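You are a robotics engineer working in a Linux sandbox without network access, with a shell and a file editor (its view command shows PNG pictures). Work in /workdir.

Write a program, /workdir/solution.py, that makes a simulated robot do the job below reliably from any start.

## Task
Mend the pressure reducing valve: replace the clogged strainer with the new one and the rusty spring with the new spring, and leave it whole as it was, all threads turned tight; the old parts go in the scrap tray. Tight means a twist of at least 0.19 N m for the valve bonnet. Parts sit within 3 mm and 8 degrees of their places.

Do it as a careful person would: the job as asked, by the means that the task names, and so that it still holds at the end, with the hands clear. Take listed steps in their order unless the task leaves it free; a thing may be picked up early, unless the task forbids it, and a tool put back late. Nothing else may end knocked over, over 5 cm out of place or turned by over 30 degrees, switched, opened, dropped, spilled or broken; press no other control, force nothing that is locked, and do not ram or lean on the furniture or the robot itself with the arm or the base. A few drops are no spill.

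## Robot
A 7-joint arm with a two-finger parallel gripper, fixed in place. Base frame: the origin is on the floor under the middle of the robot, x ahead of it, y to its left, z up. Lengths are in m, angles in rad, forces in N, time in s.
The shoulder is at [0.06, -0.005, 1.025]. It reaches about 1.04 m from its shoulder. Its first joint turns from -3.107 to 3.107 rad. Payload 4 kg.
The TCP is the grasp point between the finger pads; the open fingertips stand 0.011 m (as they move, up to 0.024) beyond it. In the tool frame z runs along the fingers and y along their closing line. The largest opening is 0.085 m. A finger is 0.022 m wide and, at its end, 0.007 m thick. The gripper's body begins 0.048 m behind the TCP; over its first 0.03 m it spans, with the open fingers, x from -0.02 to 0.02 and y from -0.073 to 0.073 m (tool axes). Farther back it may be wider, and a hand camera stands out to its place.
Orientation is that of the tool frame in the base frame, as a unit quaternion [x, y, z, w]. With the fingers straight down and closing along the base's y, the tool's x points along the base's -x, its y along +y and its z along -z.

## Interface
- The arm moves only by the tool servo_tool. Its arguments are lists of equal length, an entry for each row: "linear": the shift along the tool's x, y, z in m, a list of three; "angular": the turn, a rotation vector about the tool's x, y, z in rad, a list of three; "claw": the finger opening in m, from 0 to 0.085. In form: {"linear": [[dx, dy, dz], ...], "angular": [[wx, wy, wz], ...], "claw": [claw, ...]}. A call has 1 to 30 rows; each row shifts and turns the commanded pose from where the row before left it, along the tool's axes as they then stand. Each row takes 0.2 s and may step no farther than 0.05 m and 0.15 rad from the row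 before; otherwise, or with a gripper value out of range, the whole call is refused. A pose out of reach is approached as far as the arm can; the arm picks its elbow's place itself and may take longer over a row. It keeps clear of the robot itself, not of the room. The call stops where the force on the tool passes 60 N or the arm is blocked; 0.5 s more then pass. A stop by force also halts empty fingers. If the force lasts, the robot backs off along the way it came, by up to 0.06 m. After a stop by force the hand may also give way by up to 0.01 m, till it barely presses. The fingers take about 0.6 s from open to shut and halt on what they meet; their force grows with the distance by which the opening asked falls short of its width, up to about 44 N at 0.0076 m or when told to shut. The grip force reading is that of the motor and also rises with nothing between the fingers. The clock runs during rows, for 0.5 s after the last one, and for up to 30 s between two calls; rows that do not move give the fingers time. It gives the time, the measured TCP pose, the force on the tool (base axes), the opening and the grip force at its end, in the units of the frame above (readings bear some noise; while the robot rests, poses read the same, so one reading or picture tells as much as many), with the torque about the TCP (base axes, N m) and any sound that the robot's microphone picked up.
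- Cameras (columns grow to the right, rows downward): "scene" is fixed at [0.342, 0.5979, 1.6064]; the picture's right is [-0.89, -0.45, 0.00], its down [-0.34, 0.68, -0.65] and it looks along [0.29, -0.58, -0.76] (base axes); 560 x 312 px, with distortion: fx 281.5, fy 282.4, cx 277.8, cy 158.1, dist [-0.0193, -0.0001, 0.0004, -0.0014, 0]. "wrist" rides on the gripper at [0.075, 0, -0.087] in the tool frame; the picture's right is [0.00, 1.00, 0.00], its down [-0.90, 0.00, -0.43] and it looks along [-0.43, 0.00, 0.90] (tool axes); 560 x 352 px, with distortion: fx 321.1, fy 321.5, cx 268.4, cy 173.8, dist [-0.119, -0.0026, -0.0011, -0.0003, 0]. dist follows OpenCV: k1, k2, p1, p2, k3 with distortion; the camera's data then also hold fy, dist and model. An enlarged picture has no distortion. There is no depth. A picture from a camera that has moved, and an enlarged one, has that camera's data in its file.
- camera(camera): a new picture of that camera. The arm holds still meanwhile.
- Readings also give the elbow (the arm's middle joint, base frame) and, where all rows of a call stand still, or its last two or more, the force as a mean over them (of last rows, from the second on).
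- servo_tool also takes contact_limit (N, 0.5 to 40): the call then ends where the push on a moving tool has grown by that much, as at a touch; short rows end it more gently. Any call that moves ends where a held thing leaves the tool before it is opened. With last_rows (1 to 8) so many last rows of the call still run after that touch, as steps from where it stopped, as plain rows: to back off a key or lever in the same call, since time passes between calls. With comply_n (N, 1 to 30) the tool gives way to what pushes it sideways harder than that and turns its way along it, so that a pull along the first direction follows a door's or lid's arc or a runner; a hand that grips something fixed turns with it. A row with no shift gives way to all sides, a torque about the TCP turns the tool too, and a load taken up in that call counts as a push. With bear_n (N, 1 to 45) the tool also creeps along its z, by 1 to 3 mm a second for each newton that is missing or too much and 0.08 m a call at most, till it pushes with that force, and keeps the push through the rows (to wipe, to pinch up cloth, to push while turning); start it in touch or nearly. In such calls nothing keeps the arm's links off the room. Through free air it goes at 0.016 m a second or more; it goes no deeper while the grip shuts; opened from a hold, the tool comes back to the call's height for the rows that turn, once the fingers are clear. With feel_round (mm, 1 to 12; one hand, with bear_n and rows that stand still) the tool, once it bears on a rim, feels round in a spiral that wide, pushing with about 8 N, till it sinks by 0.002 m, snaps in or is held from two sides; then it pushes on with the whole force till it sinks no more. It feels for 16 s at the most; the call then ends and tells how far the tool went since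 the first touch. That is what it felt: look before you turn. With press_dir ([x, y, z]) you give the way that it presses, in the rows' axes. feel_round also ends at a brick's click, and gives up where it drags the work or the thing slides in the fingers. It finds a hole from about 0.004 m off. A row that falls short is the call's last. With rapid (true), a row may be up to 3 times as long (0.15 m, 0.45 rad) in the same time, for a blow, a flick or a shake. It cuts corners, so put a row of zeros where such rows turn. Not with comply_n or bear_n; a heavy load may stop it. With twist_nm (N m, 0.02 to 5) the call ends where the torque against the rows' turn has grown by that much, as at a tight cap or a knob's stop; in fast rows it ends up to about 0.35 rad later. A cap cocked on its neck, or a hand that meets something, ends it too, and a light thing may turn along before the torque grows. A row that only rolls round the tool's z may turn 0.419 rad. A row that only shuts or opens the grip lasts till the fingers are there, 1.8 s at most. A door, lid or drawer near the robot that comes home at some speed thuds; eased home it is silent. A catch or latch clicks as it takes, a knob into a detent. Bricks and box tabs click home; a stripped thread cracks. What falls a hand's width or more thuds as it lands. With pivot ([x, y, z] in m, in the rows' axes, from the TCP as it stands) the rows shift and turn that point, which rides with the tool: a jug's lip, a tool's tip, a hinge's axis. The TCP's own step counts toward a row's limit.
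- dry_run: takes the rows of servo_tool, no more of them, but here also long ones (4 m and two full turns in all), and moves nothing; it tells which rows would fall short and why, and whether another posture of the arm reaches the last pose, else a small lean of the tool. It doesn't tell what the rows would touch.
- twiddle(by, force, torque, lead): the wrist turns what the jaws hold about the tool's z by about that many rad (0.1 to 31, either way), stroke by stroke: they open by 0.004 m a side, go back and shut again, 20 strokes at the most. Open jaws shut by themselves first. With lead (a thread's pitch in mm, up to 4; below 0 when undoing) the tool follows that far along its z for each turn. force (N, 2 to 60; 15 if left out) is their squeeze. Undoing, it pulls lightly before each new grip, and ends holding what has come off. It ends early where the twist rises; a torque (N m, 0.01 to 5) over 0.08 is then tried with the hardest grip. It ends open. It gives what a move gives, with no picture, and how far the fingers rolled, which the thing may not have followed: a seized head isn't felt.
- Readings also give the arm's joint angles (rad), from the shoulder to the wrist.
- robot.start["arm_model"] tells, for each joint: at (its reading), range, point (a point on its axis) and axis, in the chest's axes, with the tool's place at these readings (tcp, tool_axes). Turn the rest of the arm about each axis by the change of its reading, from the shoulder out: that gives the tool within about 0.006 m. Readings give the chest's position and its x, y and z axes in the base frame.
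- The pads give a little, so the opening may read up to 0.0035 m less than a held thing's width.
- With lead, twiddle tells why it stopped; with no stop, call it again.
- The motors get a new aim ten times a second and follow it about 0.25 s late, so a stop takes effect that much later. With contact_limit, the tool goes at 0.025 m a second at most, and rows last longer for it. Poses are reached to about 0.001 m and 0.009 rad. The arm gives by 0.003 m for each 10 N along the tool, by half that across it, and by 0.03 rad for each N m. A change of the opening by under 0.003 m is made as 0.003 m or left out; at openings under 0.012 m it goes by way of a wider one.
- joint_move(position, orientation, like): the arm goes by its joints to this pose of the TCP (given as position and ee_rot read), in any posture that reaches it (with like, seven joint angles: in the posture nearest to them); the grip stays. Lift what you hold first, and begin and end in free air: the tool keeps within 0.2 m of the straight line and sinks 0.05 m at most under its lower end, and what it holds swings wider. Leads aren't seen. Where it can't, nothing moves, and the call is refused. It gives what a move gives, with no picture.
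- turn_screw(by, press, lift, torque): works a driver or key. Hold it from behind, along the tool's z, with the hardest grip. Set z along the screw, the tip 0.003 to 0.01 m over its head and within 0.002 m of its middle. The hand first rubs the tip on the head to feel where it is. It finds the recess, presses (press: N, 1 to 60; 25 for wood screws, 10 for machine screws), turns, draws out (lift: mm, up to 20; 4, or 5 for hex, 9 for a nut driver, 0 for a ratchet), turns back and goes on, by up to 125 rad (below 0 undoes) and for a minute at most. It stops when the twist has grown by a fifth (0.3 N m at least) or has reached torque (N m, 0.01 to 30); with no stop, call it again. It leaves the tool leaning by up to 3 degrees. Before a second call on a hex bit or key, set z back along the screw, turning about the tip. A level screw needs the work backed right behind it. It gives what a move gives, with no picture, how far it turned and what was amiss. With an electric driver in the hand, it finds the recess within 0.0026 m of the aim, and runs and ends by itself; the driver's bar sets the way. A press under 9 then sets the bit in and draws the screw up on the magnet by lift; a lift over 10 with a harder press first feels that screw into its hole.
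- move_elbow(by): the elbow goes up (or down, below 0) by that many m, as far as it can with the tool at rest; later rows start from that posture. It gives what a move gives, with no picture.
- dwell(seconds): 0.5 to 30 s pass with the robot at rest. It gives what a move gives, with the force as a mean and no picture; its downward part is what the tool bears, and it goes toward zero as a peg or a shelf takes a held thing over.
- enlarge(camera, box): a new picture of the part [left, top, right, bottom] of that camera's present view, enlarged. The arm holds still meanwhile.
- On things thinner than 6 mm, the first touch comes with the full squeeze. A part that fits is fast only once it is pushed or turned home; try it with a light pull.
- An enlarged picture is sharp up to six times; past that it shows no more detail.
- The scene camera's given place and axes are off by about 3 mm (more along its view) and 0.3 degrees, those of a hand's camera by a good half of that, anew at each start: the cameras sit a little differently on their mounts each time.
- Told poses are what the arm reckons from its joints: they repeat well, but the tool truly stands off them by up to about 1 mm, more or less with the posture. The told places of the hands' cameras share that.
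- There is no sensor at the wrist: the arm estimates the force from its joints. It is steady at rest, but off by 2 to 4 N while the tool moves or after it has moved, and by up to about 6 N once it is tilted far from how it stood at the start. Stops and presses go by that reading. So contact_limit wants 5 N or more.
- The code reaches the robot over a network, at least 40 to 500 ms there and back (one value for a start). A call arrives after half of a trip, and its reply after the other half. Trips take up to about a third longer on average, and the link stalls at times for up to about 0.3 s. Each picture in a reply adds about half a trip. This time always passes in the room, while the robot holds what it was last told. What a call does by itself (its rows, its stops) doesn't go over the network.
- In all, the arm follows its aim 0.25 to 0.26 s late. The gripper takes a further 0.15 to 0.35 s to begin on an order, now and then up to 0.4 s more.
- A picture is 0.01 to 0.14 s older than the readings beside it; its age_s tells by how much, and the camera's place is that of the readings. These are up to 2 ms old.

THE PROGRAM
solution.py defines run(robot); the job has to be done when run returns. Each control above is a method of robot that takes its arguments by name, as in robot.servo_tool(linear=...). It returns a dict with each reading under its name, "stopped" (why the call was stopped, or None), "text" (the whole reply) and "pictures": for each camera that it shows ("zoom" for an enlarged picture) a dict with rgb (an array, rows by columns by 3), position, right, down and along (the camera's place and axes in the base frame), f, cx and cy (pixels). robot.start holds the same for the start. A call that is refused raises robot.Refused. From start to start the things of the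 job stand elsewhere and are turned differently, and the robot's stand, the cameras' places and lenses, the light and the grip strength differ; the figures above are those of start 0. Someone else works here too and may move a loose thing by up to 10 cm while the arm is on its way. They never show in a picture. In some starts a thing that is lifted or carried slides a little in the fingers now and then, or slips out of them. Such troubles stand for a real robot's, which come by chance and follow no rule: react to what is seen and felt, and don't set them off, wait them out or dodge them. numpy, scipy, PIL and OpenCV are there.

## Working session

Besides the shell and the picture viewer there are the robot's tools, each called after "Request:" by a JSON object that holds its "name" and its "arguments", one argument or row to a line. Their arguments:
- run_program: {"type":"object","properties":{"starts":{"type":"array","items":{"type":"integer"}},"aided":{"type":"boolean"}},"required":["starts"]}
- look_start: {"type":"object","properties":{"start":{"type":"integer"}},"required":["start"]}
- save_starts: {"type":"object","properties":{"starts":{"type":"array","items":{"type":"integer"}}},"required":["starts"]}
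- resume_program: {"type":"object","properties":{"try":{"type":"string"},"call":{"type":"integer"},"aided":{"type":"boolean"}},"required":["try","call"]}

Start 0 reads:
time: 0.0
position: [0.4221, -0.1416, 1.1634]
ee_rot: [0.0, 1.0, 0.0, 0.0]
force: [0.0, 0.0, 0.0]
moment: [0.0, 0.0, 0.0]
finger_gap: 0.0852
grip_force: 0.0
joint angles: [0.065, 0.19, 0.574, 1.295, -0.103, 1.686, -2.653]
elbow: [0.1431, -0.0009, 1.4369]
chest position: [0.0002, -0.0001, 1.0248]
chest axes: [[1.0, 0.0004, 0.0], [-0.0004, 1.0, 0.0], [0.0, 0.0, 1.0]]
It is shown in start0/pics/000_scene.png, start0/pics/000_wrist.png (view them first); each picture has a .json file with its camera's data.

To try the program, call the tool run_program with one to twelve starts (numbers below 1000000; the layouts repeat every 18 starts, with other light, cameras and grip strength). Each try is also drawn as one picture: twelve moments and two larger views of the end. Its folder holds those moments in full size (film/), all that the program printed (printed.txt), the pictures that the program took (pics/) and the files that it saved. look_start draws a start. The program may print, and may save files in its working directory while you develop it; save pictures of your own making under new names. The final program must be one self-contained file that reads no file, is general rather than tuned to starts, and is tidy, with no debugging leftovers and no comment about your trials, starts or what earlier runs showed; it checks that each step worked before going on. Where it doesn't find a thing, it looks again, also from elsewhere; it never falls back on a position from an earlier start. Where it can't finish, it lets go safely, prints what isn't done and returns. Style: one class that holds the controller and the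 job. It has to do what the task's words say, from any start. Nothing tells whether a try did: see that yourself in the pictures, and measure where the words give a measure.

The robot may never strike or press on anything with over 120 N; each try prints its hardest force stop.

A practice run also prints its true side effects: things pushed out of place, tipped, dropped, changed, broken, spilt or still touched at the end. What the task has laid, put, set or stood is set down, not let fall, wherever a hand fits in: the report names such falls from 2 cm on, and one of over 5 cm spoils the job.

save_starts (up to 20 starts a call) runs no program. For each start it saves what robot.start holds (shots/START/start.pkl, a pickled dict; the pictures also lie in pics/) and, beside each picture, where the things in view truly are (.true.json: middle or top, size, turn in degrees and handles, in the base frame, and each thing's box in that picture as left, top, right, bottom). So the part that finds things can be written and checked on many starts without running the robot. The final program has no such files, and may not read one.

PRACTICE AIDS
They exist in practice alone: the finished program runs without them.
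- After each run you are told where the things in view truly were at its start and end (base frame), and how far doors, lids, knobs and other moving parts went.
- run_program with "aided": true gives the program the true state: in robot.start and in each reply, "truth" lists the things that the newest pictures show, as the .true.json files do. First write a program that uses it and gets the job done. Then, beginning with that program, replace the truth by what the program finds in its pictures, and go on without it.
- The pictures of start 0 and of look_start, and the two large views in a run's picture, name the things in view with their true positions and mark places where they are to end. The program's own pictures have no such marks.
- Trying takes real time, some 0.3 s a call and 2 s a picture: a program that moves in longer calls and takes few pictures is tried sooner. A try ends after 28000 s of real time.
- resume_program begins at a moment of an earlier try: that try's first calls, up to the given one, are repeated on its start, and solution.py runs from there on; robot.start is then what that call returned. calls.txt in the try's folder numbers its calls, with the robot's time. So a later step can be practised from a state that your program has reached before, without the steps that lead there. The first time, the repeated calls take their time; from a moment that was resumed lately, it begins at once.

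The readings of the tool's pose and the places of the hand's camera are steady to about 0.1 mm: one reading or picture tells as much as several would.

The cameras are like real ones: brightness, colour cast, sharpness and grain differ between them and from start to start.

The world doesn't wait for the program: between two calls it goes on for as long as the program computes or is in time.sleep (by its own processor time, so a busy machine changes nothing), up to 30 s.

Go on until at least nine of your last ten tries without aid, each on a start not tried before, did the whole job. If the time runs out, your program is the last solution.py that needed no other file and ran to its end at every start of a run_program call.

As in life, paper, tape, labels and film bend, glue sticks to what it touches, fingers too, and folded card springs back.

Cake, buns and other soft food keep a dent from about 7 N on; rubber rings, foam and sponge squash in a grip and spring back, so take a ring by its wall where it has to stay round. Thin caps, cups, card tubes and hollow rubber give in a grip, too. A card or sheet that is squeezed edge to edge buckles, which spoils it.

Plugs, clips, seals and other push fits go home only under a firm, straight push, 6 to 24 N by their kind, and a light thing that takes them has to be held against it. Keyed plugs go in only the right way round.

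```bash
cd /workdir; ls -laR . | head -50; cat start0/pics/*.json; nproc; python3 -V; free -g
```

```text
.:
total 16
drwxr-xr-x  4 agent agent 4096 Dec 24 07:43 .
drwxr-xr-x 22 root  root  4096 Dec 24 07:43 ..
drwxr-xr-x  2 agent agent 4096 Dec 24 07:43 pics
drwxr-xr-x  3 agent agent 4096 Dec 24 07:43 start0

./pics:
total 8
drwxr-xr-x 2 agent agent 4096 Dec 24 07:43 .
drwxr-xr-x 4 agent agent 4096 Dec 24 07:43 ..

./start0:
total 12
drwxr-xr-x 3 agent agent 4096 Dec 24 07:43 .
drwxr-xr-x 4 agent agent 4096 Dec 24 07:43 ..
drwxr-xr-x 2 agent agent 4096 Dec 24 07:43 pics

./start0/pics:
total 512
drwxr-xr-x 2 agent agent   4096 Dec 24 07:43 .
drwxr-xr-x 3 agent agent   4096 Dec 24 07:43 ..
-rw-r--r-- 1 agent agent    276 Jan  1  1970 000_scene.json
-rw-r--r-- 1 agent agent 233506 Jan  1  1970 000_scene.png
-rw-r--r-- 1 agent agent    273 Jan  1  1970 000_wrist.json
-rw-r--r-- 1 agent agent 266471 Jan  1  1970 000_wrist.png
{"position": [0.342, 0.5979, 1.6064], "right": [-0.8937, -0.4486, 0.0], "down": [-0.342, 0.6814, -0.6471], "along": [0.2903, -0.5783, -0.7624], "f": 281.5, "cx": 277.8, "cy": 158.1, "fy": 282.4, "dist": [-0.0193, -0.0001, 0.0004, -0.0014, 0], "model": "radial", "age_s": 0.06}{"position": [0.3466, -0.1418, 1.2497], "right": [0.0011, 1.0, 0.0004], "down": [0.9029, -0.0012, 0.43], "along": [0.43, -0.0001, -0.9029], "f": 321.1, "cx": 268.4, "cy": 173.8, "fy": 321.5, "dist": [-0.119, -0.0026, -0.0011, -0.0003, 0], "model": "radial", "age_s": 0.048}2
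Python 3.13.15
               total        used        free      shared  buff/cache   available
Mem:               3           0           3           0           0           3
Swap:              0           0           0
```

View /workdir/start0/pics/000_scene.png

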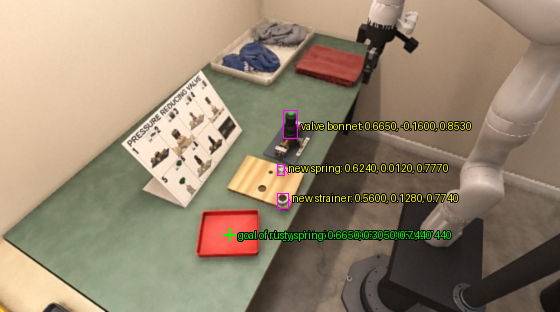

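View /workdir/start0/pics/000_wrist.png

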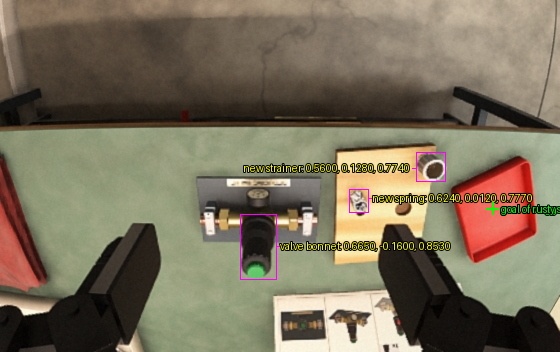

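Request:
{"name": "save_starts", "arguments": {
  "starts": [0,1,2,3,4,5,6,7,8,9,10,11,12,13,14,15,16,17]
}}

```text
shots/0: start.pkl, pics/000_scene.true.json, pics/000_wrist.true.json
shots/1: start.pkl, pics/000_scene.true.json, pics/000_wrist.true.json
shots/2: start.pkl, pics/000_scene.true.json, pics/000_wrist.true.json
shots/3: start.pkl, pics/000_scene.true.json, pics/000_wrist.true.json
shots/4: start.pkl, pics/000_scene.true.json, pics/000_wrist.true.json
shots/5: start.pkl, pics/000_scene.true.json, pics/000_wrist.true.json
shots/6: start.pkl, pics/000_scene.true.json, pics/000_wrist.true.json
shots/7: start.pkl, pics/000_scene.true.json, pics/000_wrist.true.json
shots/8: start.pkl, pics/000_scene.true.json, pics/000_wrist.true.json
shots/9: start.pkl, pics/000_scene.true.json, pics/000_wrist.true.json
shots/10: start.pkl, pics/000_scene.true.json, pics/000_wrist.true.json
shots/11: start.pkl, pics/000_scene.true.json, pics/000_wrist.true.json
shots/12: start.pkl, pics/000_scene.true.json, pics/000_wrist.true.json
shots/13: start.pkl, pics/000_scene.true.json, pics/000_wrist.true.json
shots/14: start.pkl, pics/000_scene.true.json, pics/000_wrist.true.json
shots/15: start.pkl, pics/000_scene.true.json, pics/000_wrist.true.json
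shots/16: start.pkl, pics/000_scene.true.json, pics/000_wrist.true.json
shots/17: start.pkl, pics/000_scene.true.json, pics/000_wrist.true.json
```

Request:
{"name": "look_start", "arguments": {
  "start": 1
}}

```text
time: 0.0
position: [0.3765, -0.0087, 1.1633]
ee_rot: [-0.001, 1.0, 0.0, 0.0]
force: [0.0, 0.0, 0.0]
moment: [0.0, 0.0, 0.0]
finger_gap: 0.0852
grip_force: 0.0
joint angles: [-2.011, -0.452, -1.265, 1.452, -0.443, 1.81, -2.477]
elbow: [0.1309, 0.175, 1.4009]
chest position: [-0.0001, -0.0001, 1.0248]
chest axes: [[1.0, 0.0004, 0.0], [-0.0004, 1.0, 0.0], [0.0, 0.0, 1.0]]
pictures: runs/002_start1/pics/000_scene.png, runs/002_start1/pics/000_wrist.png
```

```bash
cd /workdir; ls; cat shots/0/pics/000_scene.true.json; echo; cat shots/0/pics/000_wrist.true.json; python3 -c "
import pickle
d=pickle.load(open('shots/0/start.pkl','rb'))
for k,v in d.items():
    if k!='pictures': print(k,v)
print({k:{a:(b if a!='rgb' else b.shape) for a,b in v.items()} for k,v in d['pictures'].items()})
"
```

```text
pics
runs
shots
start0
{"time_s": 0.0, "things": [{"name": "new strainer", "centre": [0.56, 0.128, 0.774], "size": [0.037, 0.037, 0.034], "yaw": -139.0, "tilt": 0, "foot_top_z": [0.757, 0.791], "box": [277, 193, 288, 208]}, {"name": "new spring", "centre": [0.624, 0.012, 0.777], "size": [0.026, 0.025, 0.04], "yaw": 49.0, "tilt": 0, "foot_top_z": [0.757, 0.797], "box": [277, 164, 284, 175]}, {"name": "valve bonnet", "centre": [0.665, -0.16, 0.853], "size": [0.058, 0.058, 0.109], "yaw": -90.0, "tilt": 0, "foot_top_z": [0.798, 0.907], "box": [283, 110, 297, 138]}, {"name": "scrap", "top": [0.665, 0.305, 0.744], "size": [0.144, 0.184], "yaw": -62.0}]}
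{"time_s": 0.0, "things": [{"name": "new strainer", "centre": [0.56, 0.128, 0.774], "size": [0.037, 0.037, 0.034], "yaw": -139.0, "tilt": 0, "foot_top_z": [0.757, 0.791], "box": [416, 152, 445, 181]}, {"name": "new spring", "centre": [0.624, 0.012, 0.777], "size": [0.026, 0.025, 0.04], "yaw": 49.0, "tilt": 0, "foot_top_z": [0.757, 0.797], "box": [349, 189, 368, 212]}, {"name": "valve bonnet", "centre": [0.665, -0.16, 0.853], "size": [0.058, 0.058, 0.109], "yaw": -90.0, "tilt": 0, "foot_top_z": [0.798, 0.907], "box": [240, 214, 276, 279]}, {"name": "scrap", "top": [0.665, 0.305, 0.744], "size": [0.144, 0.184], "yaw": -62.0}]}stopped None
text time: 0.0
position: [0.4221, -0.1416, 1.1634]
ee_rot: [0.0, 1.0, 0.0, 0.0]
force: [0.0, 0.0, 0.0]
moment: [0.0, 0.0, 0.0]
finger_gap: 0.0852
grip_force: 0.0
joint angles: [0.065, 0.19, 0.574, 1.295, -0.103, 1.686, -2.653]
elbow: [0.1431, -0.0009, 1.4369]
chest position: [0.0002, -0.0001, 1.0248]
chest axes: [[1.0, 0.0004, 0.0], [-0.0004, 1.0, 0.0], [0.0, 0.0, 1.0]]
time 0.0
position [0.4221, -0.1416, 1.1634]
ee_rot [0.0, 1.0, 0.0, 0.0]
force [0.0, 0.0, 0.0]
moment [0.0, 0.0, 0.0]
finger_gap 0.0852
grip_force 0.0
joint angles [0.065, 0.19, 0.574, 1.295, -0.103, 1.686, -2.653]
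elbow [0.1431, -0.0009, 1.4369]
chest position [0.0002, -0.0001, 1.0248]
chest axes [[1.0, 0.0004, 0.0], [-0.0004, 1.0, 0.0], [0.0, 0.0, 1.0]]
arm_model {'at': [0.06458, 0.19042, 0.57369, 1.29451, -0.10332, 1.68599, -2.65273], 'range': [[-3.05433, 3.05433], [-2.19911, 2.19911], [-3.05433, 3.05433], [0.03491, 2.53073], [-3.05433, 3.05433], [-2.04204, 2.04204], [-3.05433, 3.05433]], 'point': [[0.06, 0.0, -0.1284], [0.0603, -0.0054, 0.0], [0.1005, -0.0092, 0.2066], [0.1433, -0.001, 0.4125], [0.3291, -0.0927, 0.4358], [0.4221, -0.142, 0.448], [0.4221, -0.1418, 0.2805]], 'axis': [[0.0, 0.0, 1.0], [-0.0645, 0.9979, 0.0], [-0.1888, -0.0122, -0.9819], [0.4776, 0.8726, -0.1027], [-0.877, 0.4665, -0.1149], [0.4696, 0.8829, -0.0002], [0.0002, 0.0001, 1.0]], 'slides': [False, False, False, False, False, False, False], 'tcp': [0.4221, -0.1418, 0.1385], 'tool_axes': [[-1.0, 0.0, 0.0002], [0.0, 1.0, -0.0001], [-0.0002, -0.0001, -1.0]]}
{'scene': {'position': array([0.342 , 0.5979, 1.6064]), 'right': array([-0.8937, -0.4486,  0.    ]), 'down': array([-0.342 ,  0.6814, -0.6471]), 'along': array([ 0.2903, -0.5783, -0.7624]), 'f': 281.5, 'cx': 277.8, 'cy': 158.1, 'fy': 282.4, 'dist': array([-0.0193, -0.0001,  0.0004, -0.0014,  0.    ]), 'model': 'radial', 'age_s': 0.06, 'rgb': (312, 560, 3)}, 'wrist': {'position': array([ 0.3466, -0.1418,  1.2497]), 'right': array([1.1e-03, 1.0e+00, 4.0e-04]), 'down': array([ 0.9029, -0.0012,  0.43  ]), 'along': array([ 4.300e-01, -1.000e-04, -9.029e-01]), 'f': 321.1, 'cx': 268.4, 'cy': 173.8, 'fy': 321.5, 'dist': array([-0.119 , -0.0026, -0.0011, -0.0003,  0.    ]), 'model': 'radial', 'age_s': 0.048, 'rgb': (352, 560, 3)}}
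```

View /workdir/runs/002_start1/pics/000_scene.png

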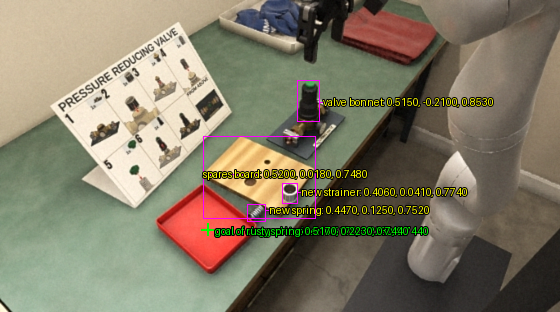

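View /workdir/runs/002_start1/pics/000_wrist.png

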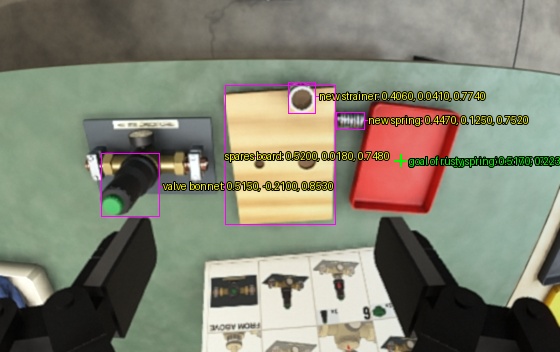

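```bash
cd /workdir; mkdir -p dev; cat > dev/mont.py <<'E'
import pickle,json,numpy as np
from PIL import Image,ImageDraw
for cam in ['scene','wrist']:
  for part in range(2):
    ims=[]
    for s in range(part*9,part*9+9):
        d=pickle.load(open(f'shots/{s}/start.pkl','rb'))
        im=Image.fromarray(d['pictures'][cam]['rgb']);ImageDraw.Draw(im).text((3,3),str(s),fill=(255,255,0));ims.append(im)
    w,h=ims[0].size
    M=Image.new('RGB',(w*3,h*3))
    for i,im in enumerate(ims):M.paste(im,((i%3)*w,(i//3)*h))
    M.save(f'dev/m_{cam}{part}.png')
for s in range(18):
    d=pickle.load(open(f'shots/{s}/start.pkl','rb'))
    print(s,d['position'],d['pictures']['scene']['position'],d['pictures']['wrist']['f'],d['pictures']['wrist']['rgb'].shape)
    seen=set()
    for cam in ['scene','wrist']:
      for t in json.load(open(f'shots/{s}/pics/000_{cam}.true.json'))['things']:
        if t['name'] in seen: continue
        seen.add(t['name'])
        print('   ',{k:v for k,v in t.items() if k!='box'})
E
python3 dev/mont.py
```

```text
0 [0.4221, -0.1416, 1.1634] [0.342  0.5979 1.6064] 321.1 (352, 560, 3)
    {'name': 'new strainer', 'centre': [0.56, 0.128, 0.774], 'size': [0.037, 0.037, 0.034], 'yaw': -139.0, 'tilt': 0, 'foot_top_z': [0.757, 0.791]}
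    {'name': 'new spring', 'centre': [0.624, 0.012, 0.777], 'size': [0.026, 0.025, 0.04], 'yaw': 49.0, 'tilt': 0, 'foot_top_z': [0.757, 0.797]}
    {'name': 'valve bonnet', 'centre': [0.665, -0.16, 0.853], 'size': [0.058, 0.058, 0.109], 'yaw': -90.0, 'tilt': 0, 'foot_top_z': [0.798, 0.907]}
    {'name': 'scrap', 'top': [0.665, 0.305, 0.744], 'size': [0.144, 0.184], 'yaw': -62.0}
1 [0.3765, -0.0087, 1.1633] [0.0903 0.5347 1.5194] 321.1 (352, 560, 3)
    {'name': 'new strainer', 'centre': [0.406, 0.041, 0.774], 'size': [0.037, 0.037, 0.034], 'yaw': -30.0, 'tilt': 0, 'foot_top_z': [0.757, 0.791]}
    {'name': 'new spring', 'centre': [0.447, 0.125, 0.752], 'size': [0.026, 0.025, 0.04], 'yaw': -3.0, 'tilt': 90, 'foot_top_z': [0.736, 0.769]}
    {'name': 'valve bonnet', 'centre': [0.515, -0.21, 0.853], 'size': [0.058, 0.058, 0.109], 'yaw': -90.0, 'tilt': 0, 'foot_top_z': [0.798, 0.907]}
    {'name': 'scrap', 'top': [0.517, 0.223, 0.744], 'size': [0.144, 0.184], 'yaw': -95.0}
    {'name': 'spares board', 'centre': [0.52, 0.018, 0.748], 'size': [0.17, 0.24, 0.017], 'yaw': -86.0, 'tilt': 0, 'foot_top_z': [0.74, 0.757]}
2 [0.3423, 0.2426, 1.0952] [ 0.2826 -0.3743  1.6106] 321.1 (352, 560, 3)
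    {'name': 'new strainer', 'centre': [0.533, 0.127, 0.774], 'size': [0.037, 0.037, 0.034], 'yaw': 102.0, 'tilt': 0, 'foot_top_z': [0.757, 0.791]}
    {'name': 'new spring', 'centre': [0.47, 0.041, 0.777], 'size': [0.026, 0.025, 0.04], 'yaw': 146.0, 'tilt': 0, 'foot_top_z': [0.757, 0.797]}
    {'name': 'valve bonnet', 'centre': [0.565, -0.16, 0.853], 'size': [0.058, 0.058, 0.109], 'yaw': -90.0, 'tilt': 0, 'foot_top_z': [0.798, 0.907]}
    {'name': 'scrap', 'top': [0.575, 0.308, 0.744], 'size': [0.144, 0.184], 'yaw': -69.0}
    {'name': 'scrap tray', 'centre': [0.575, 0.308, 0.755], 'size': [0.15, 0.19, 0.03], 'yaw': -69.0, 'tilt': 0, 'foot_top_z': [0.74, 0.77]}
    {'name': 'spares board', 'centre': [0.57, 0.091, 0.748], 'size': [0.17, 0.24, 0.017], 'yaw': -87.0, 'tilt': 0, 'foot_top_z': [0.74, 0.757]}
3 [0.4568, -0.0544, 1.0933] [0.1263 0.6597 1.4731] 321.1 (352, 560, 3)
    {'name': 'new strainer', 'centre': [0.508, 0.126, 0.774], 'size': [0.037, 0.037, 0.034], 'yaw': -105.0, 'tilt': 0, 'foot_top_z': [0.757, 0.791]}
    {'name': 'new spring', 'centre': [0.504, 0.022, 0.752], 'size': [0.026, 0.025, 0.04], 'yaw': -10.0, 'tilt': 90, 'foot_top_z': [0.736, 0.769]}
    {'name': 'valve bonnet', 'centre': [0.615, -0.11, 0.853], 'size': [0.058, 0.058, 0.109], 'yaw': -90.0, 'tilt': 0, 'foot_top_z': [0.798, 0.907]}
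    {'name': 'scrap', 'top': [0.584, 0.352, 0.744], 'size': [0.144, 0.184], 'yaw': -95.0}
    {'name': 'reducing valve stand', 'centre': [0.615, -0.11, 0.775], 'size': [0.22, 0.14, 0.07], 'yaw': -90.0, 'tilt': 0, 'foot_top_z': [0.74, 0.81]}
    {'name': 'spares board', 'centre': [0.606, 0.121, 0.748], 'size': [0.17, 0.24, 0.017], 'yaw': -98.0, 'tilt': 0, 'foot_top_z': [0.74, 0.757]}
4 [0.372, -0.0617, 1.1624] [0.1587 0.5966 1.5938] 321.1 (352, 560, 3)
    {'name': 'new strainer', 'centre': [0.427, 0.085, 0.759], 'size': [0.037, 0.037, 0.034], 'yaw': -84.0, 'tilt': 90, 'foot_top_z': [0.733, 0.784]}
    {'name': 'new spring', 'centre': [0.518, 0.04, 0.777], 'size': [0.026, 0.025, 0.04], 'yaw': -84.0, 'tilt': 0, 'foot_top_z': [0.757, 0.797]}
    {'name': 'valve bonnet', 'centre': [0.565, -0.16, 0.853], 'size': [0.058, 0.058, 0.109], 'yaw': -90.0, 'tilt': 0, 'foot_top_z': [0.798, 0.907]}
    {'name': 'scrap', 'top': [0.546, 0.309, 0.744], 'size': [0.144, 0.184], 'yaw': -64.0}
5 [0.433, 0.1541, 1.171] [0.0897 0.6806 1.4339] 321.1 (352, 560, 3)
    {'name': 'new strainer', 'centre': [0.567, 0.134, 0.774], 'size': [0.037, 0.037, 0.034], 'yaw': -82.0, 'tilt': 0, 'foot_top_z': [0.757, 0.791]}
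    {'name': 'new spring', 'centre': [0.505, 0.039, 0.777], 'size': [0.026, 0.025, 0.04], 'yaw': 93.0, 'tilt': 0, 'foot_top_z': [0.757, 0.797]}
    {'name': 'valve bonnet', 'centre': [0.615, -0.16, 0.853], 'size': [0.058, 0.058, 0.109], 'yaw': -90.0, 'tilt': 0, 'foot_top_z': [0.798, 0.907]}
    {'name': 'scrap', 'top': [0.621, 0.323, 0.744], 'size': [0.144, 0.184], 'yaw': -86.0}
6 [0.3456, -0.1486, 1.1889] [ 0.3786 -0.6014  1.4214] 321.1 (352, 560, 3)
    {'name': 'new strainer', 'centre': [0.567, 0.191, 0.774], 'size': [0.037, 0.037, 0.034], 'yaw': 75.0, 'tilt': 0, 'foot_top_z': [0.757, 0.791]}
    {'name': 'new spring', 'centre': [0.573, 0.101, 0.777], 'size': [0.026, 0.025, 0.04], 'yaw': 107.0, 'tilt': 0, 'foot_top_z': [0.757, 0.797]}
    {'name': 'valve bonnet', 'centre': [0.665, -0.11, 0.853], 'size': [0.058, 0.058, 0.109], 'yaw': -90.0, 'tilt': 0, 'foot_top_z': [0.798, 0.907]}
    {'name': 'scrap', 'top': [0.704, 0.321, 0.744], 'size': [0.144, 0.184], 'yaw': -87.0}
7 [0.3385, 0.1648, 1.1678] [0.1876 0.5116 1.532 ] 321.1 (352, 560, 3)
    {'name': 'new strainer', 'centre': [0.633, -0.014, 0.774], 'size': [0.037, 0.037, 0.034], 'yaw': 179.0, 'tilt': 0, 'foot_top_z': [0.757, 0.791]}
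    {'name': 'new spring', 'centre': [0.569, -0.076, 0.777], 'size': [0.026, 0.025, 0.04], 'yaw': -38.0, 'tilt': 0, 'foot_top_z': [0.757, 0.797]}
    {'name': 'valve bonnet', 'centre': [0.665, -0.26, 0.853], 'size': [0.058, 0.058, 0.109], 'yaw': -90.0, 'tilt': 0, 'foot_top_z': [0.798, 0.907]}
    {'name': 'scrap', 'top': [0.67, 0.197, 0.744], 'size': [0.144, 0.184], 'yaw': -68.0}
8 [0.3361, 0.1687, 1.1394] [0.2553 0.8772 1.7505] 321.1 (352, 560, 3)
    {'name': 'new strainer', 'centre': [0.59, 0.108, 0.774], 'size': [0.037, 0.037, 0.034], 'yaw': 41.0, 'tilt': 0, 'foot_top_z': [0.757, 0.791]}
    {'name': 'new spring', 'centre': [0.631, -0.027, 0.777], 'size': [0.026, 0.025, 0.04], 'yaw': 132.0, 'tilt': 0, 'foot_top_z': [0.757, 0.797]}
    {'name': 'valve bonnet', 'centre': [0.665, -0.21, 0.853], 'size': [0.058, 0.058, 0.109], 'yaw': -90.0, 'tilt': 0, 'foot_top_z': [0.798, 0.907]}
    {'name': 'scrap', 'top': [0.64, 0.274, 0.744], 'size': [0.144, 0.184], 'yaw': -86.0}
9 [0.3729, 0.269, 1.1298] [-0.1419 -0.6637  1.5967] 321.1 (352, 560, 3)
    {'name': 'new strainer', 'centre': [0.507, 0.09, 0.774], 'size': [0.037, 0.037, 0.034], 'yaw': -3.0, 'tilt': 0, 'foot_top_z': [0.757, 0.791]}
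    {'name': 'new spring', 'centre': [0.533, -0.055, 0.777], 'size': [0.026, 0.025, 0.04], 'yaw': -152.0, 'tilt': 0, 'foot_top_z': [0.757, 0.797]}
    {'name': 'valve bonnet', 'centre': [0.615, -0.21, 0.853], 'size': [0.058, 0.058, 0.109], 'yaw': -90.0, 'tilt': 0, 'foot_top_z': [0.798, 0.907]}
    {'name': 'scrap', 'top': [0.63, 0.254, 0.744], 'size': [0.144, 0.184], 'yaw': -74.0}
10 [0.4017, 0.2486, 1.0948] [ 0.2514 -0.4453  1.5949] 321.1 (352, 560, 3)
    {'name': 'new strainer', 'centre': [0.48, 0.047, 0.774], 'size': [0.037, 0.037, 0.034], 'yaw': 105.0, 'tilt': 0, 'foot_top_z': [0.757, 0.791]}
    {'name': 'new spring', 'centre': [0.423, -0.002, 0.777], 'size': [0.026, 0.025, 0.04], 'yaw': 116.0, 'tilt': 0, 'foot_top_z': [0.757, 0.797]}
    {'name': 'valve bonnet', 'centre': [0.515, -0.21, 0.853], 'size': [0.058, 0.058, 0.109], 'yaw': -90.0, 'tilt': 0, 'foot_top_z': [0.798, 0.907]}
    {'name': 'scrap', 'top': [0.503, 0.259, 0.744], 'size': [0.144, 0.184], 'yaw': -89.0}
    {'name': 'scrap tray', 'centre': [0.503, 0.259, 0.755], 'size': [0.15, 0.19, 0.03], 'yaw': -89.0, 'tilt': 0, 'foot_top_z': [0.74, 0.77]}
    {'name': 'spares board', 'centre': [0.527, 0.039, 0.748], 'size': [0.17, 0.24, 0.017], 'yaw': -85.0, 'tilt': 0, 'foot_top_z': [0.74, 0.757]}
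11 [0.3684, -0.0778, 1.1858] [ 0.1518 -0.4685  1.4018] 321.1 (352, 560, 3)
    {'name': 'new strainer', 'centre': [0.571, 0.144, 0.774], 'size': [0.037, 0.037, 0.034], 'yaw': -97.0, 'tilt': 0, 'foot_top_z': [0.757, 0.791]}
    {'name': 'new spring', 'centre': [0.629, 0.006, 0.777], 'size': [0.026, 0.025, 0.04], 'yaw': 163.0, 'tilt': 0, 'foot_top_z': [0.757, 0.797]}
    {'name': 'valve bonnet', 'centre': [0.665, -0.16, 0.853], 'size': [0.058, 0.058, 0.109], 'yaw': -90.0, 'tilt': 0, 'foot_top_z': [0.798, 0.907]}
    {'name': 'scrap', 'top': [0.671, 0.312, 0.744], 'size': [0.144, 0.184], 'yaw': -87.0}
12 [0.3759, 0.0173, 1.1854] [ 0.384  -0.5508  1.5885] 321.1 (352, 560, 3)
    {'name': 'new strainer', 'centre': [0.581, 0.049, 0.774], 'size': [0.037, 0.037, 0.034], 'yaw': 119.0, 'tilt': 0, 'foot_top_z': [0.757, 0.791]}
    {'name': 'new spring', 'centre': [0.551, -0.058, 0.777], 'size': [0.026, 0.025, 0.04], 'yaw': -95.0, 'tilt': 0, 'foot_top_z': [0.757, 0.797]}
    {'name': 'valve bonnet', 'centre': [0.615, -0.26, 0.853], 'size': [0.058, 0.058, 0.109], 'yaw': -90.0, 'tilt': 0, 'foot_top_z': [0.798, 0.907]}
    {'name': 'scrap', 'top': [0.635, 0.218, 0.744], 'size': [0.144, 0.184], 'yaw': -87.0}
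13 [0.4097, -0.1701, 1.1468] [-0.0713  0.4702  1.4842] 321.1 (352, 560, 3)
    {'name': 'new strainer', 'centre': [0.476, 0.104, 0.774], 'size': [0.037, 0.037, 0.034], 'yaw': -11.0, 'tilt': 0, 'foot_top_z': [0.757, 0.791]}
    {'name': 'new spring', 'centre': [0.415, 0.13, 0.777], 'size': [0.026, 0.025, 0.04], 'yaw': -16.0, 'tilt': 0, 'foot_top_z': [0.757, 0.797]}
    {'name': 'valve bonnet', 'centre': [0.515, -0.16, 0.853], 'size': [0.058, 0.058, 0.109], 'yaw': -90.0, 'tilt': 0, 'foot_top_z': [0.798, 0.907]}
    {'name': 'scrap', 'top': [0.471, 0.29, 0.744], 'size': [0.144, 0.184], 'yaw': -91.0}
    {'name': 'reducing valve stand', 'centre': [0.515, -0.16, 0.775], 'size': [0.22, 0.14, 0.07], 'yaw': -90.0, 'tilt': 0, 'foot_top_z': [0.74, 0.81]}
14 [0.2838, -0.2469, 1.1922] [0.2939 0.785  1.5415] 321.1 (352, 560, 3)
    {'name': 'new strainer', 'centre': [0.583, 0.071, 0.774], 'size': [0.037, 0.037, 0.034], 'yaw': 5.0, 'tilt': 0, 'foot_top_z': [0.757, 0.791]}
    {'name': 'new spring', 'centre': [0.634, 0.013, 0.777], 'size': [0.026, 0.025, 0.04], 'yaw': -86.0, 'tilt': 0, 'foot_top_z': [0.757, 0.797]}
    {'name': 'valve bonnet', 'centre': [0.665, -0.16, 0.853], 'size': [0.058, 0.058, 0.109], 'yaw': -90.0, 'tilt': 0, 'foot_top_z': [0.798, 0.907]}
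    {'name': 'scrap', 'top': [0.658, 0.312, 0.744], 'size': [0.144, 0.184], 'yaw': -58.0}
15 [0.4101, -0.0835, 1.1916] [0.0322 0.6471 1.5426] 321.1 (352, 560, 3)
    {'name': 'new strainer', 'centre': [0.458, 0.153, 0.774], 'size': [0.037, 0.037, 0.034], 'yaw': 150.0, 'tilt': 0, 'foot_top_z': [0.757, 0.791]}
    {'name': 'new spring', 'centre': [0.482, 0.028, 0.752], 'size': [0.026, 0.025, 0.04], 'yaw': 4.0, 'tilt': 90, 'foot_top_z': [0.736, 0.769]}
    {'name': 'valve bonnet', 'centre': [0.515, -0.11, 0.853], 'size': [0.058, 0.058, 0.109], 'yaw': -90.0, 'tilt': 0, 'foot_top_z': [0.798, 0.907]}
    {'name': 'scrap', 'top': [0.474, 0.367, 0.744], 'size': [0.144, 0.184], 'yaw': -95.0}
    {'name': 'reducing valve stand', 'centre': [0.515, -0.11, 0.775], 'size': [0.22, 0.14, 0.07], 'yaw': -90.0, 'tilt': 0, 'foot_top_z': [0.74, 0.81]}
16 [0.3642, -0.2882, 1.1536] [0.0766 0.8006 1.7807] 321.1 (352, 560, 3)
    {'name': 'new strainer', 'centre': [0.567, 0.048, 0.774], 'size': [0.037, 0.037, 0.034], 'yaw': 179.0, 'tilt': 0, 'foot_top_z': [0.757, 0.791]}
    {'name': 'new spring', 'centre': [0.514, -0.001, 0.777], 'size': [0.026, 0.025, 0.04], 'yaw': 14.0, 'tilt': 0, 'foot_top_z': [0.757, 0.797]}
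    {'name': 'valve bonnet', 'centre': [0.615, -0.21, 0.853], 'size': [0.058, 0.058, 0.109], 'yaw': -90.0, 'tilt': 0, 'foot_top_z': [0.798, 0.907]}
    {'name': 'scrap', 'top': [0.575, 0.271, 0.744], 'size': [0.144, 0.184], 'yaw': -86.0}
17 [0.4958, 0.1526, 1.1056] [ 0.2259 -0.5428  1.4027] 321.1 (352, 560, 3)
    {'name': 'new strainer', 'centre': [0.605, 0.07, 0.774], 'size': [0.037, 0.037, 0.034], 'yaw': -179.0, 'tilt': 0, 'foot_top_z': [0.757, 0.791]}
    {'name': 'new spring', 'centre': [0.669, 0.07, 0.777], 'size': [0.026, 0.025, 0.04], 'yaw': -111.0, 'tilt': 0, 'foot_top_z': [0.757, 0.797]}
    {'name': 'valve bonnet', 'centre': [0.715, -0.21, 0.853], 'size': [0.058, 0.058, 0.109], 'yaw': -90.0, 'tilt': 0, 'foot_top_z': [0.798, 0.907]}
    {'name': 'scrap', 'top': [0.683, 0.27, 0.744], 'size': [0.144, 0.184], 'yaw': -84.0}
    {'name': 'scrap tray', 'centre': [0.683, 0.27, 0.755], 'size': [0.15, 0.19, 0.03], 'yaw': -84.0, 'tilt': 0, 'foot_top_z': [0.74, 0.77]}
    {'name': 'spares board', 'centre': [0.72, 0.038, 0.748], 'size': [0.17, 0.24, 0.017], 'yaw': -95.0, 'tilt': 0, 'foot_top_z': [0.74, 0.757]}
```

View /workdir/dev/m_scene0.png

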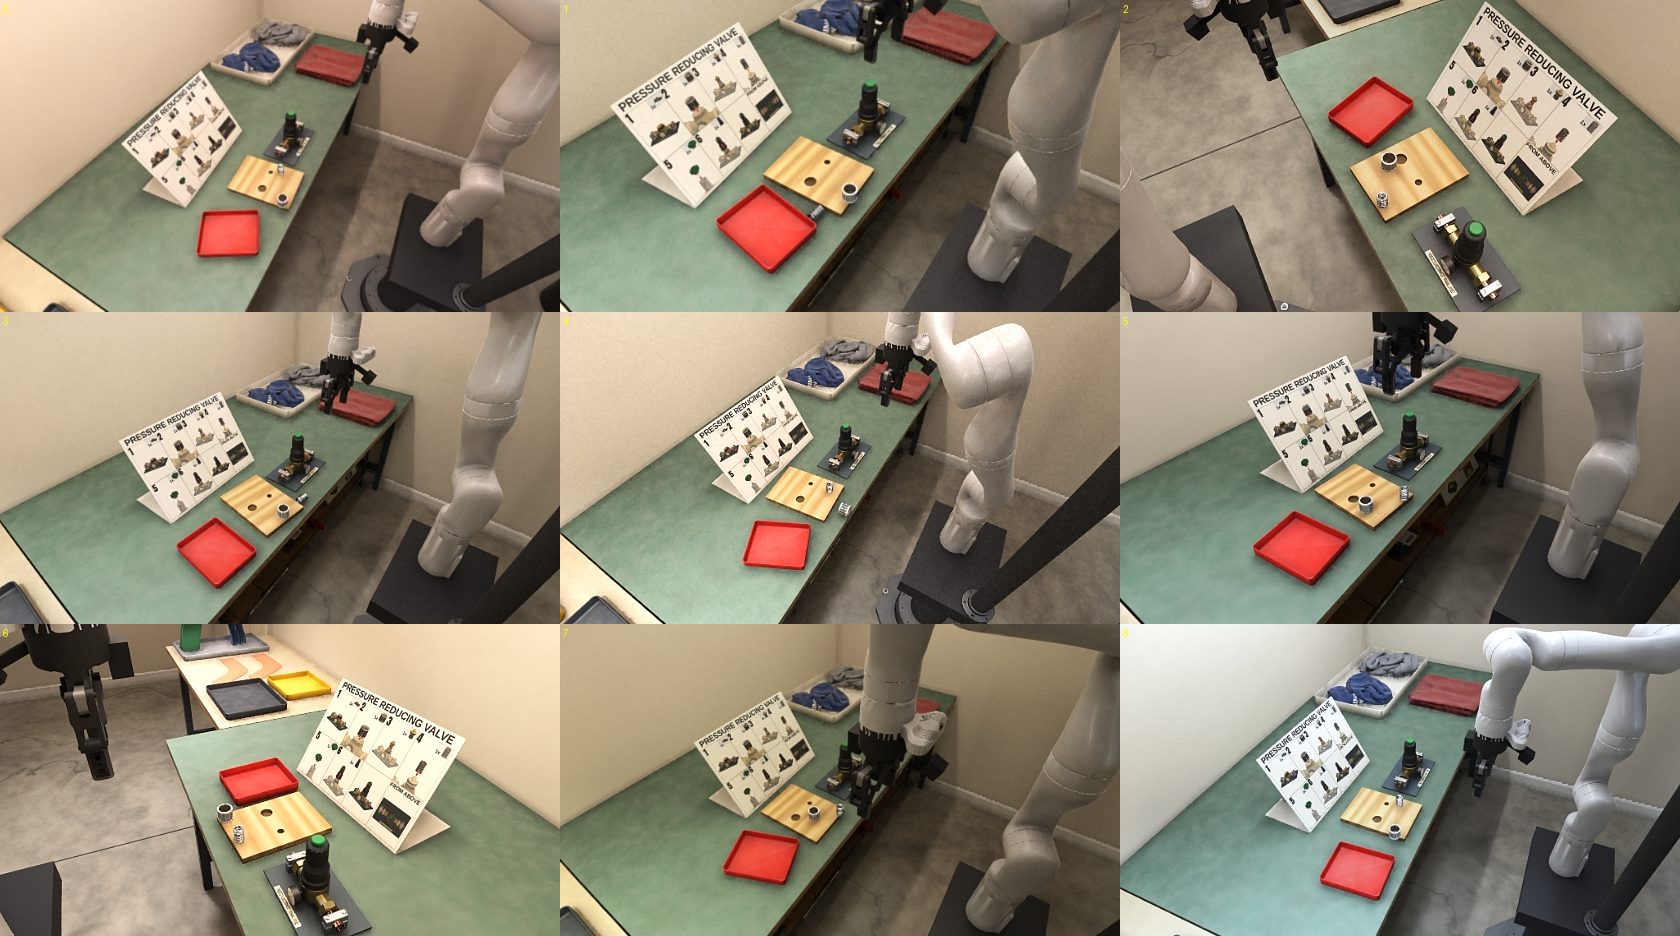

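View /workdir/dev/m_wrist0.png

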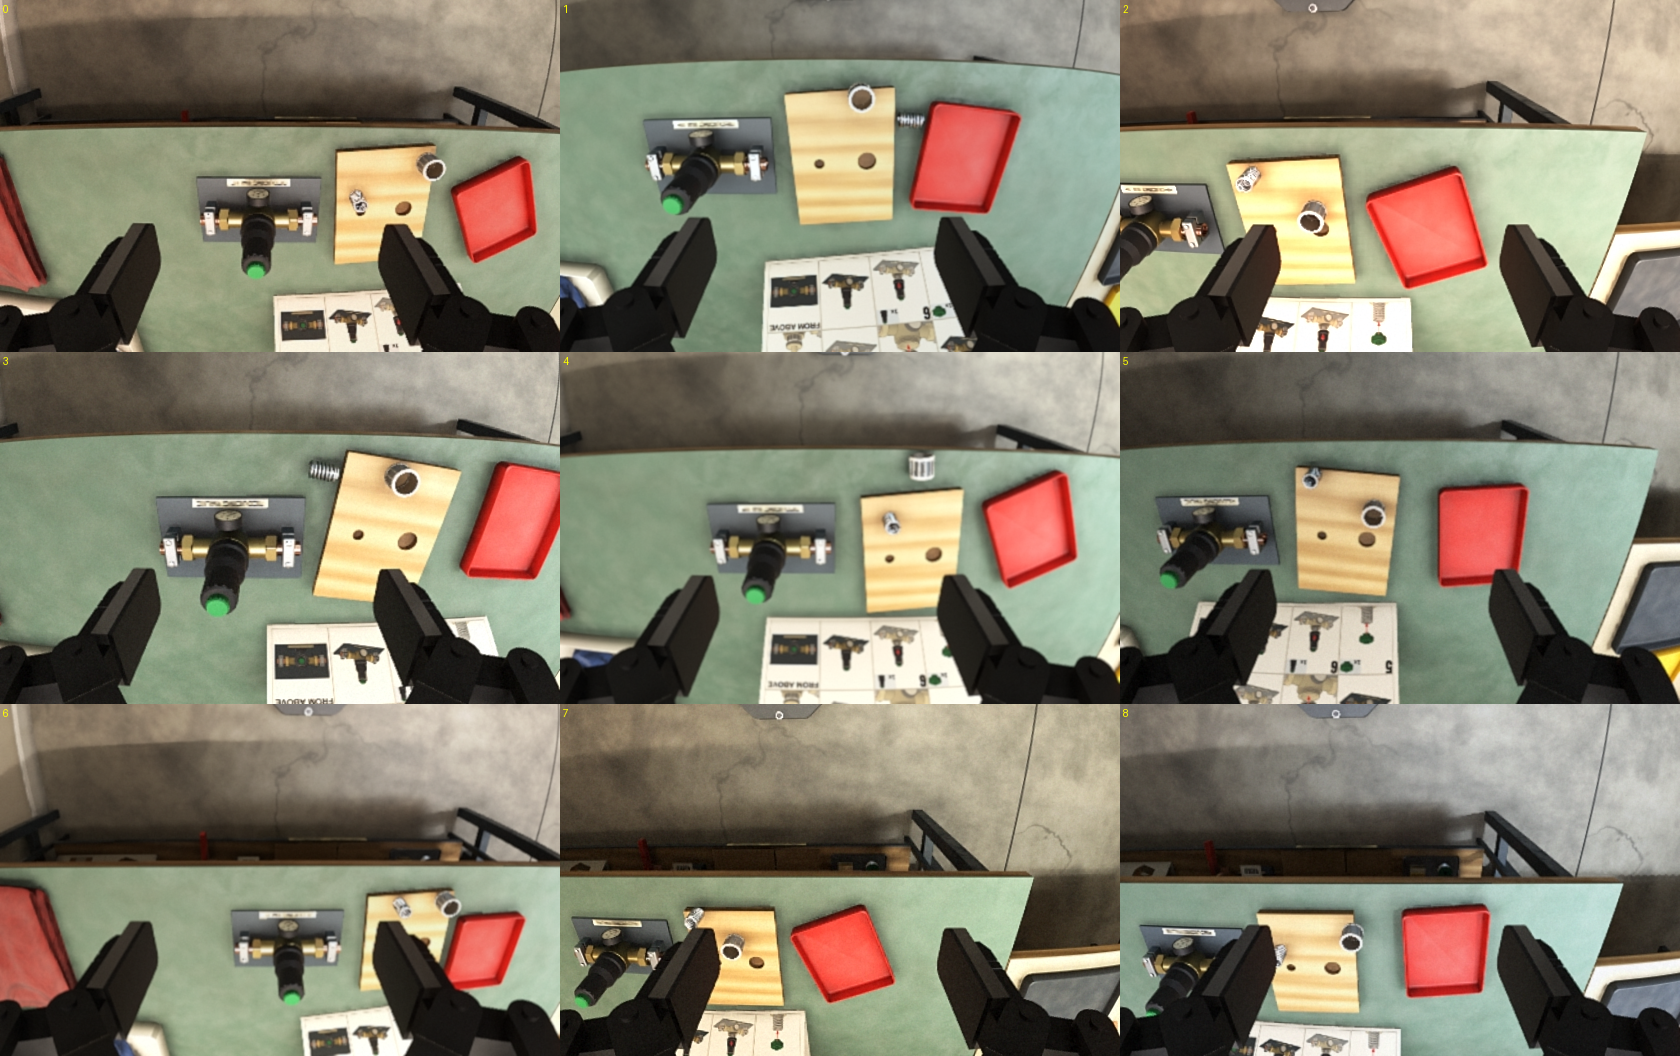

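View /workdir/dev/m_wrist1.png

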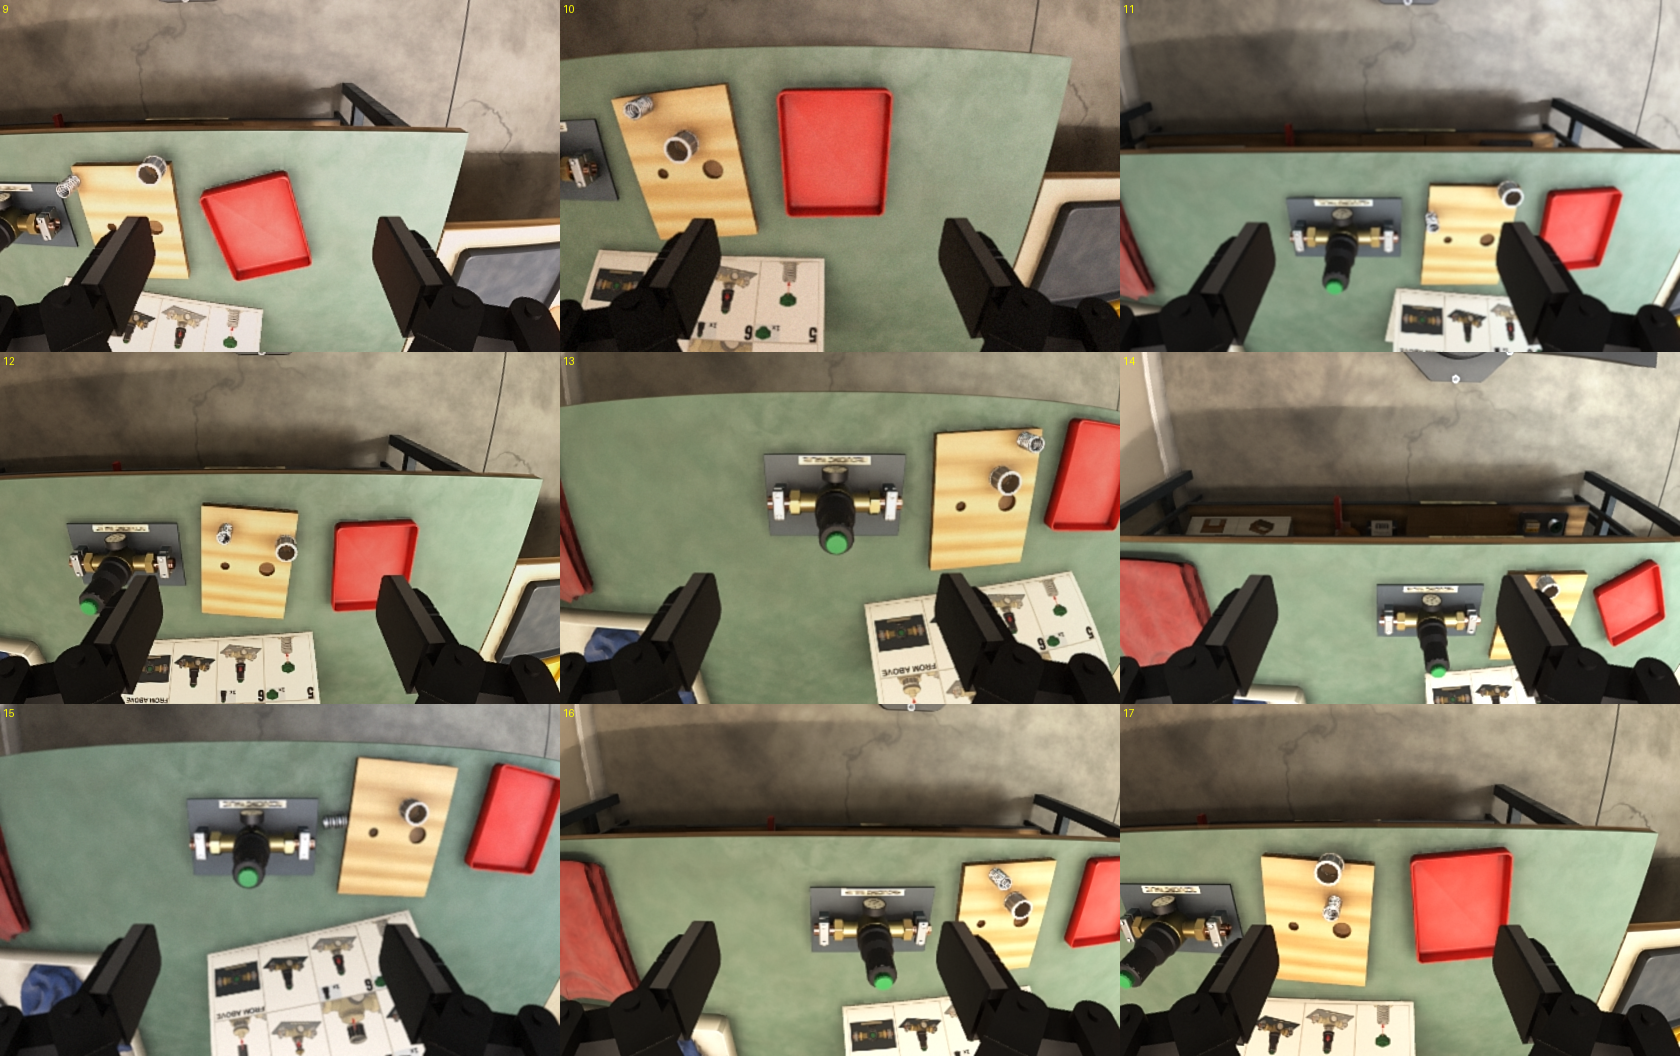

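```bash
cd /workdir; cat > dev/base.py <<'E'
import numpy as np, cv2
from scipy.spatial.transform import Rotation as Rot
from PIL import Image
DOWN=Rot.from_quat([0,1,0,0])
class B:
    def __init__(s,robot):
        s.r=robot; s.last=robot.start; s.claw=robot.start['finger_gap'] if robot.start['finger_gap']<0.084 else 0.085; s.n=0
    def pos(s): return np.array(s.last['position'],float)
    def rot(s): return Rot.from_quat(s.last['ee_rot'])
    def show(s,tag=''):
        l=s.last
        print(tag,'t',l.get('time'),'p',l['position'],'q',l['ee_rot'],'F',l['force'],'M',l['moment'],'gap',l['finger_gap'],l['grip_force'],'j',l.get('joint angles'),'stop',l['stopped'])
    def go(s,p=None,R=None,claw=None,step=0.04,astep=0.14,**kw):
        p0,R0=s.pos(),s.rot()
        p=p0 if p is None else np.array(p,float); R=R0 if R is None else R
        if claw is not None: s.claw=claw
        w=(R0.inv()*R).as_rotvec()
        n=max(1,int(np.ceil(max(np.linalg.norm(p-p0)/step,np.linalg.norm(w)/astep))))
        lin=[];ang=[]
        for i in range(n):
            Ri=R0*Rot.from_rotvec(w*i/n)
            lin.append(Ri.inv().apply((p-p0)/n).tolist());ang.append((w/n).tolist())
        for k in range(0,n,30):
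            s.last=s.r.servo_tool(linear=lin[k:k+30],angular=ang[k:k+30],claw=[s.claw]*len(lin[k:k+30]),**kw)
            if s.last['stopped']: break
        return s.last
    def grip(s,w):
        s.claw=w
        s.last=s.r.servo_tool(linear=[[0,0,0]],angular=[[0,0,0]],claw=[w]); return s.last
    def pic(s,name,cam='wrist',box=None):
        r=s.r.camera(camera=cam) if box is None else s.r.enlarge(camera=cam,box=box)
        p=r['pictures'][cam if box is None else 'zoom']
        Image.fromarray(p['rgb']).save(name+'.png')
        import pickle; pickle.dump(r,open(name+'.pkl','wb'))
        return r
    def look(s,target,direction,dist,up=None,yaw=0):
        """camera looks along direction at target"""
        a=np.array(direction,float);a/=np.linalg.norm(a)
        right=Rot.from_euler('z',yaw).apply([0,1,0]);right=right-a*(right@a);right/=np.linalg.norm(right)
        down=np.cross(a,right)
        C=np.stack([right,down,a],1)
        T=np.stack([[0,1,0],[-0.9029,0,-0.43],[-0.43,0,0.9029]],1)
        R=Rot.from_matrix(C@T.T)
        p=np.array(target)-a*dist-R.apply([0.075,0,-0.087])
        return p,R
E
cat > dev/e1.py <<'E'
def run(robot):
    b=B(robot)
    r=b.pic('card_scene','scene',[40,10,240,215])
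    print(r['text']); print({k:(v if k!='rgb' else v.shape) for k,v in r['pictures']['zoom'].items()}); print(r.keys())
    p,R=b.look([0.78,0.0,0.86],[0.7,0,-0.7],0.42)
    print(p,R.as_quat())
    b.go(p,R);print(b.last['text']);print(b.last.keys(),b.last['pictures'].keys())
    b.pic('card0')
    for i,bx in enumerate([[100,0,280,140],[280,0,460,140],[100,120,280,260],[280,120,460,260]]):
        b.pic(f'card{i+1}','wrist',bx)
    p,R=b.look([0.515,-0.21,0.83],[0.85,0,-0.5],0.25)
    b.go(p,R);b.show()
    b.pic('valve0');b.pic('valve1','wrist',[170,50,370,290])
    print(b.last.get('truth'))
E
cat dev/base.py dev/e1.py > solution.py
```

```text
(no output)
```

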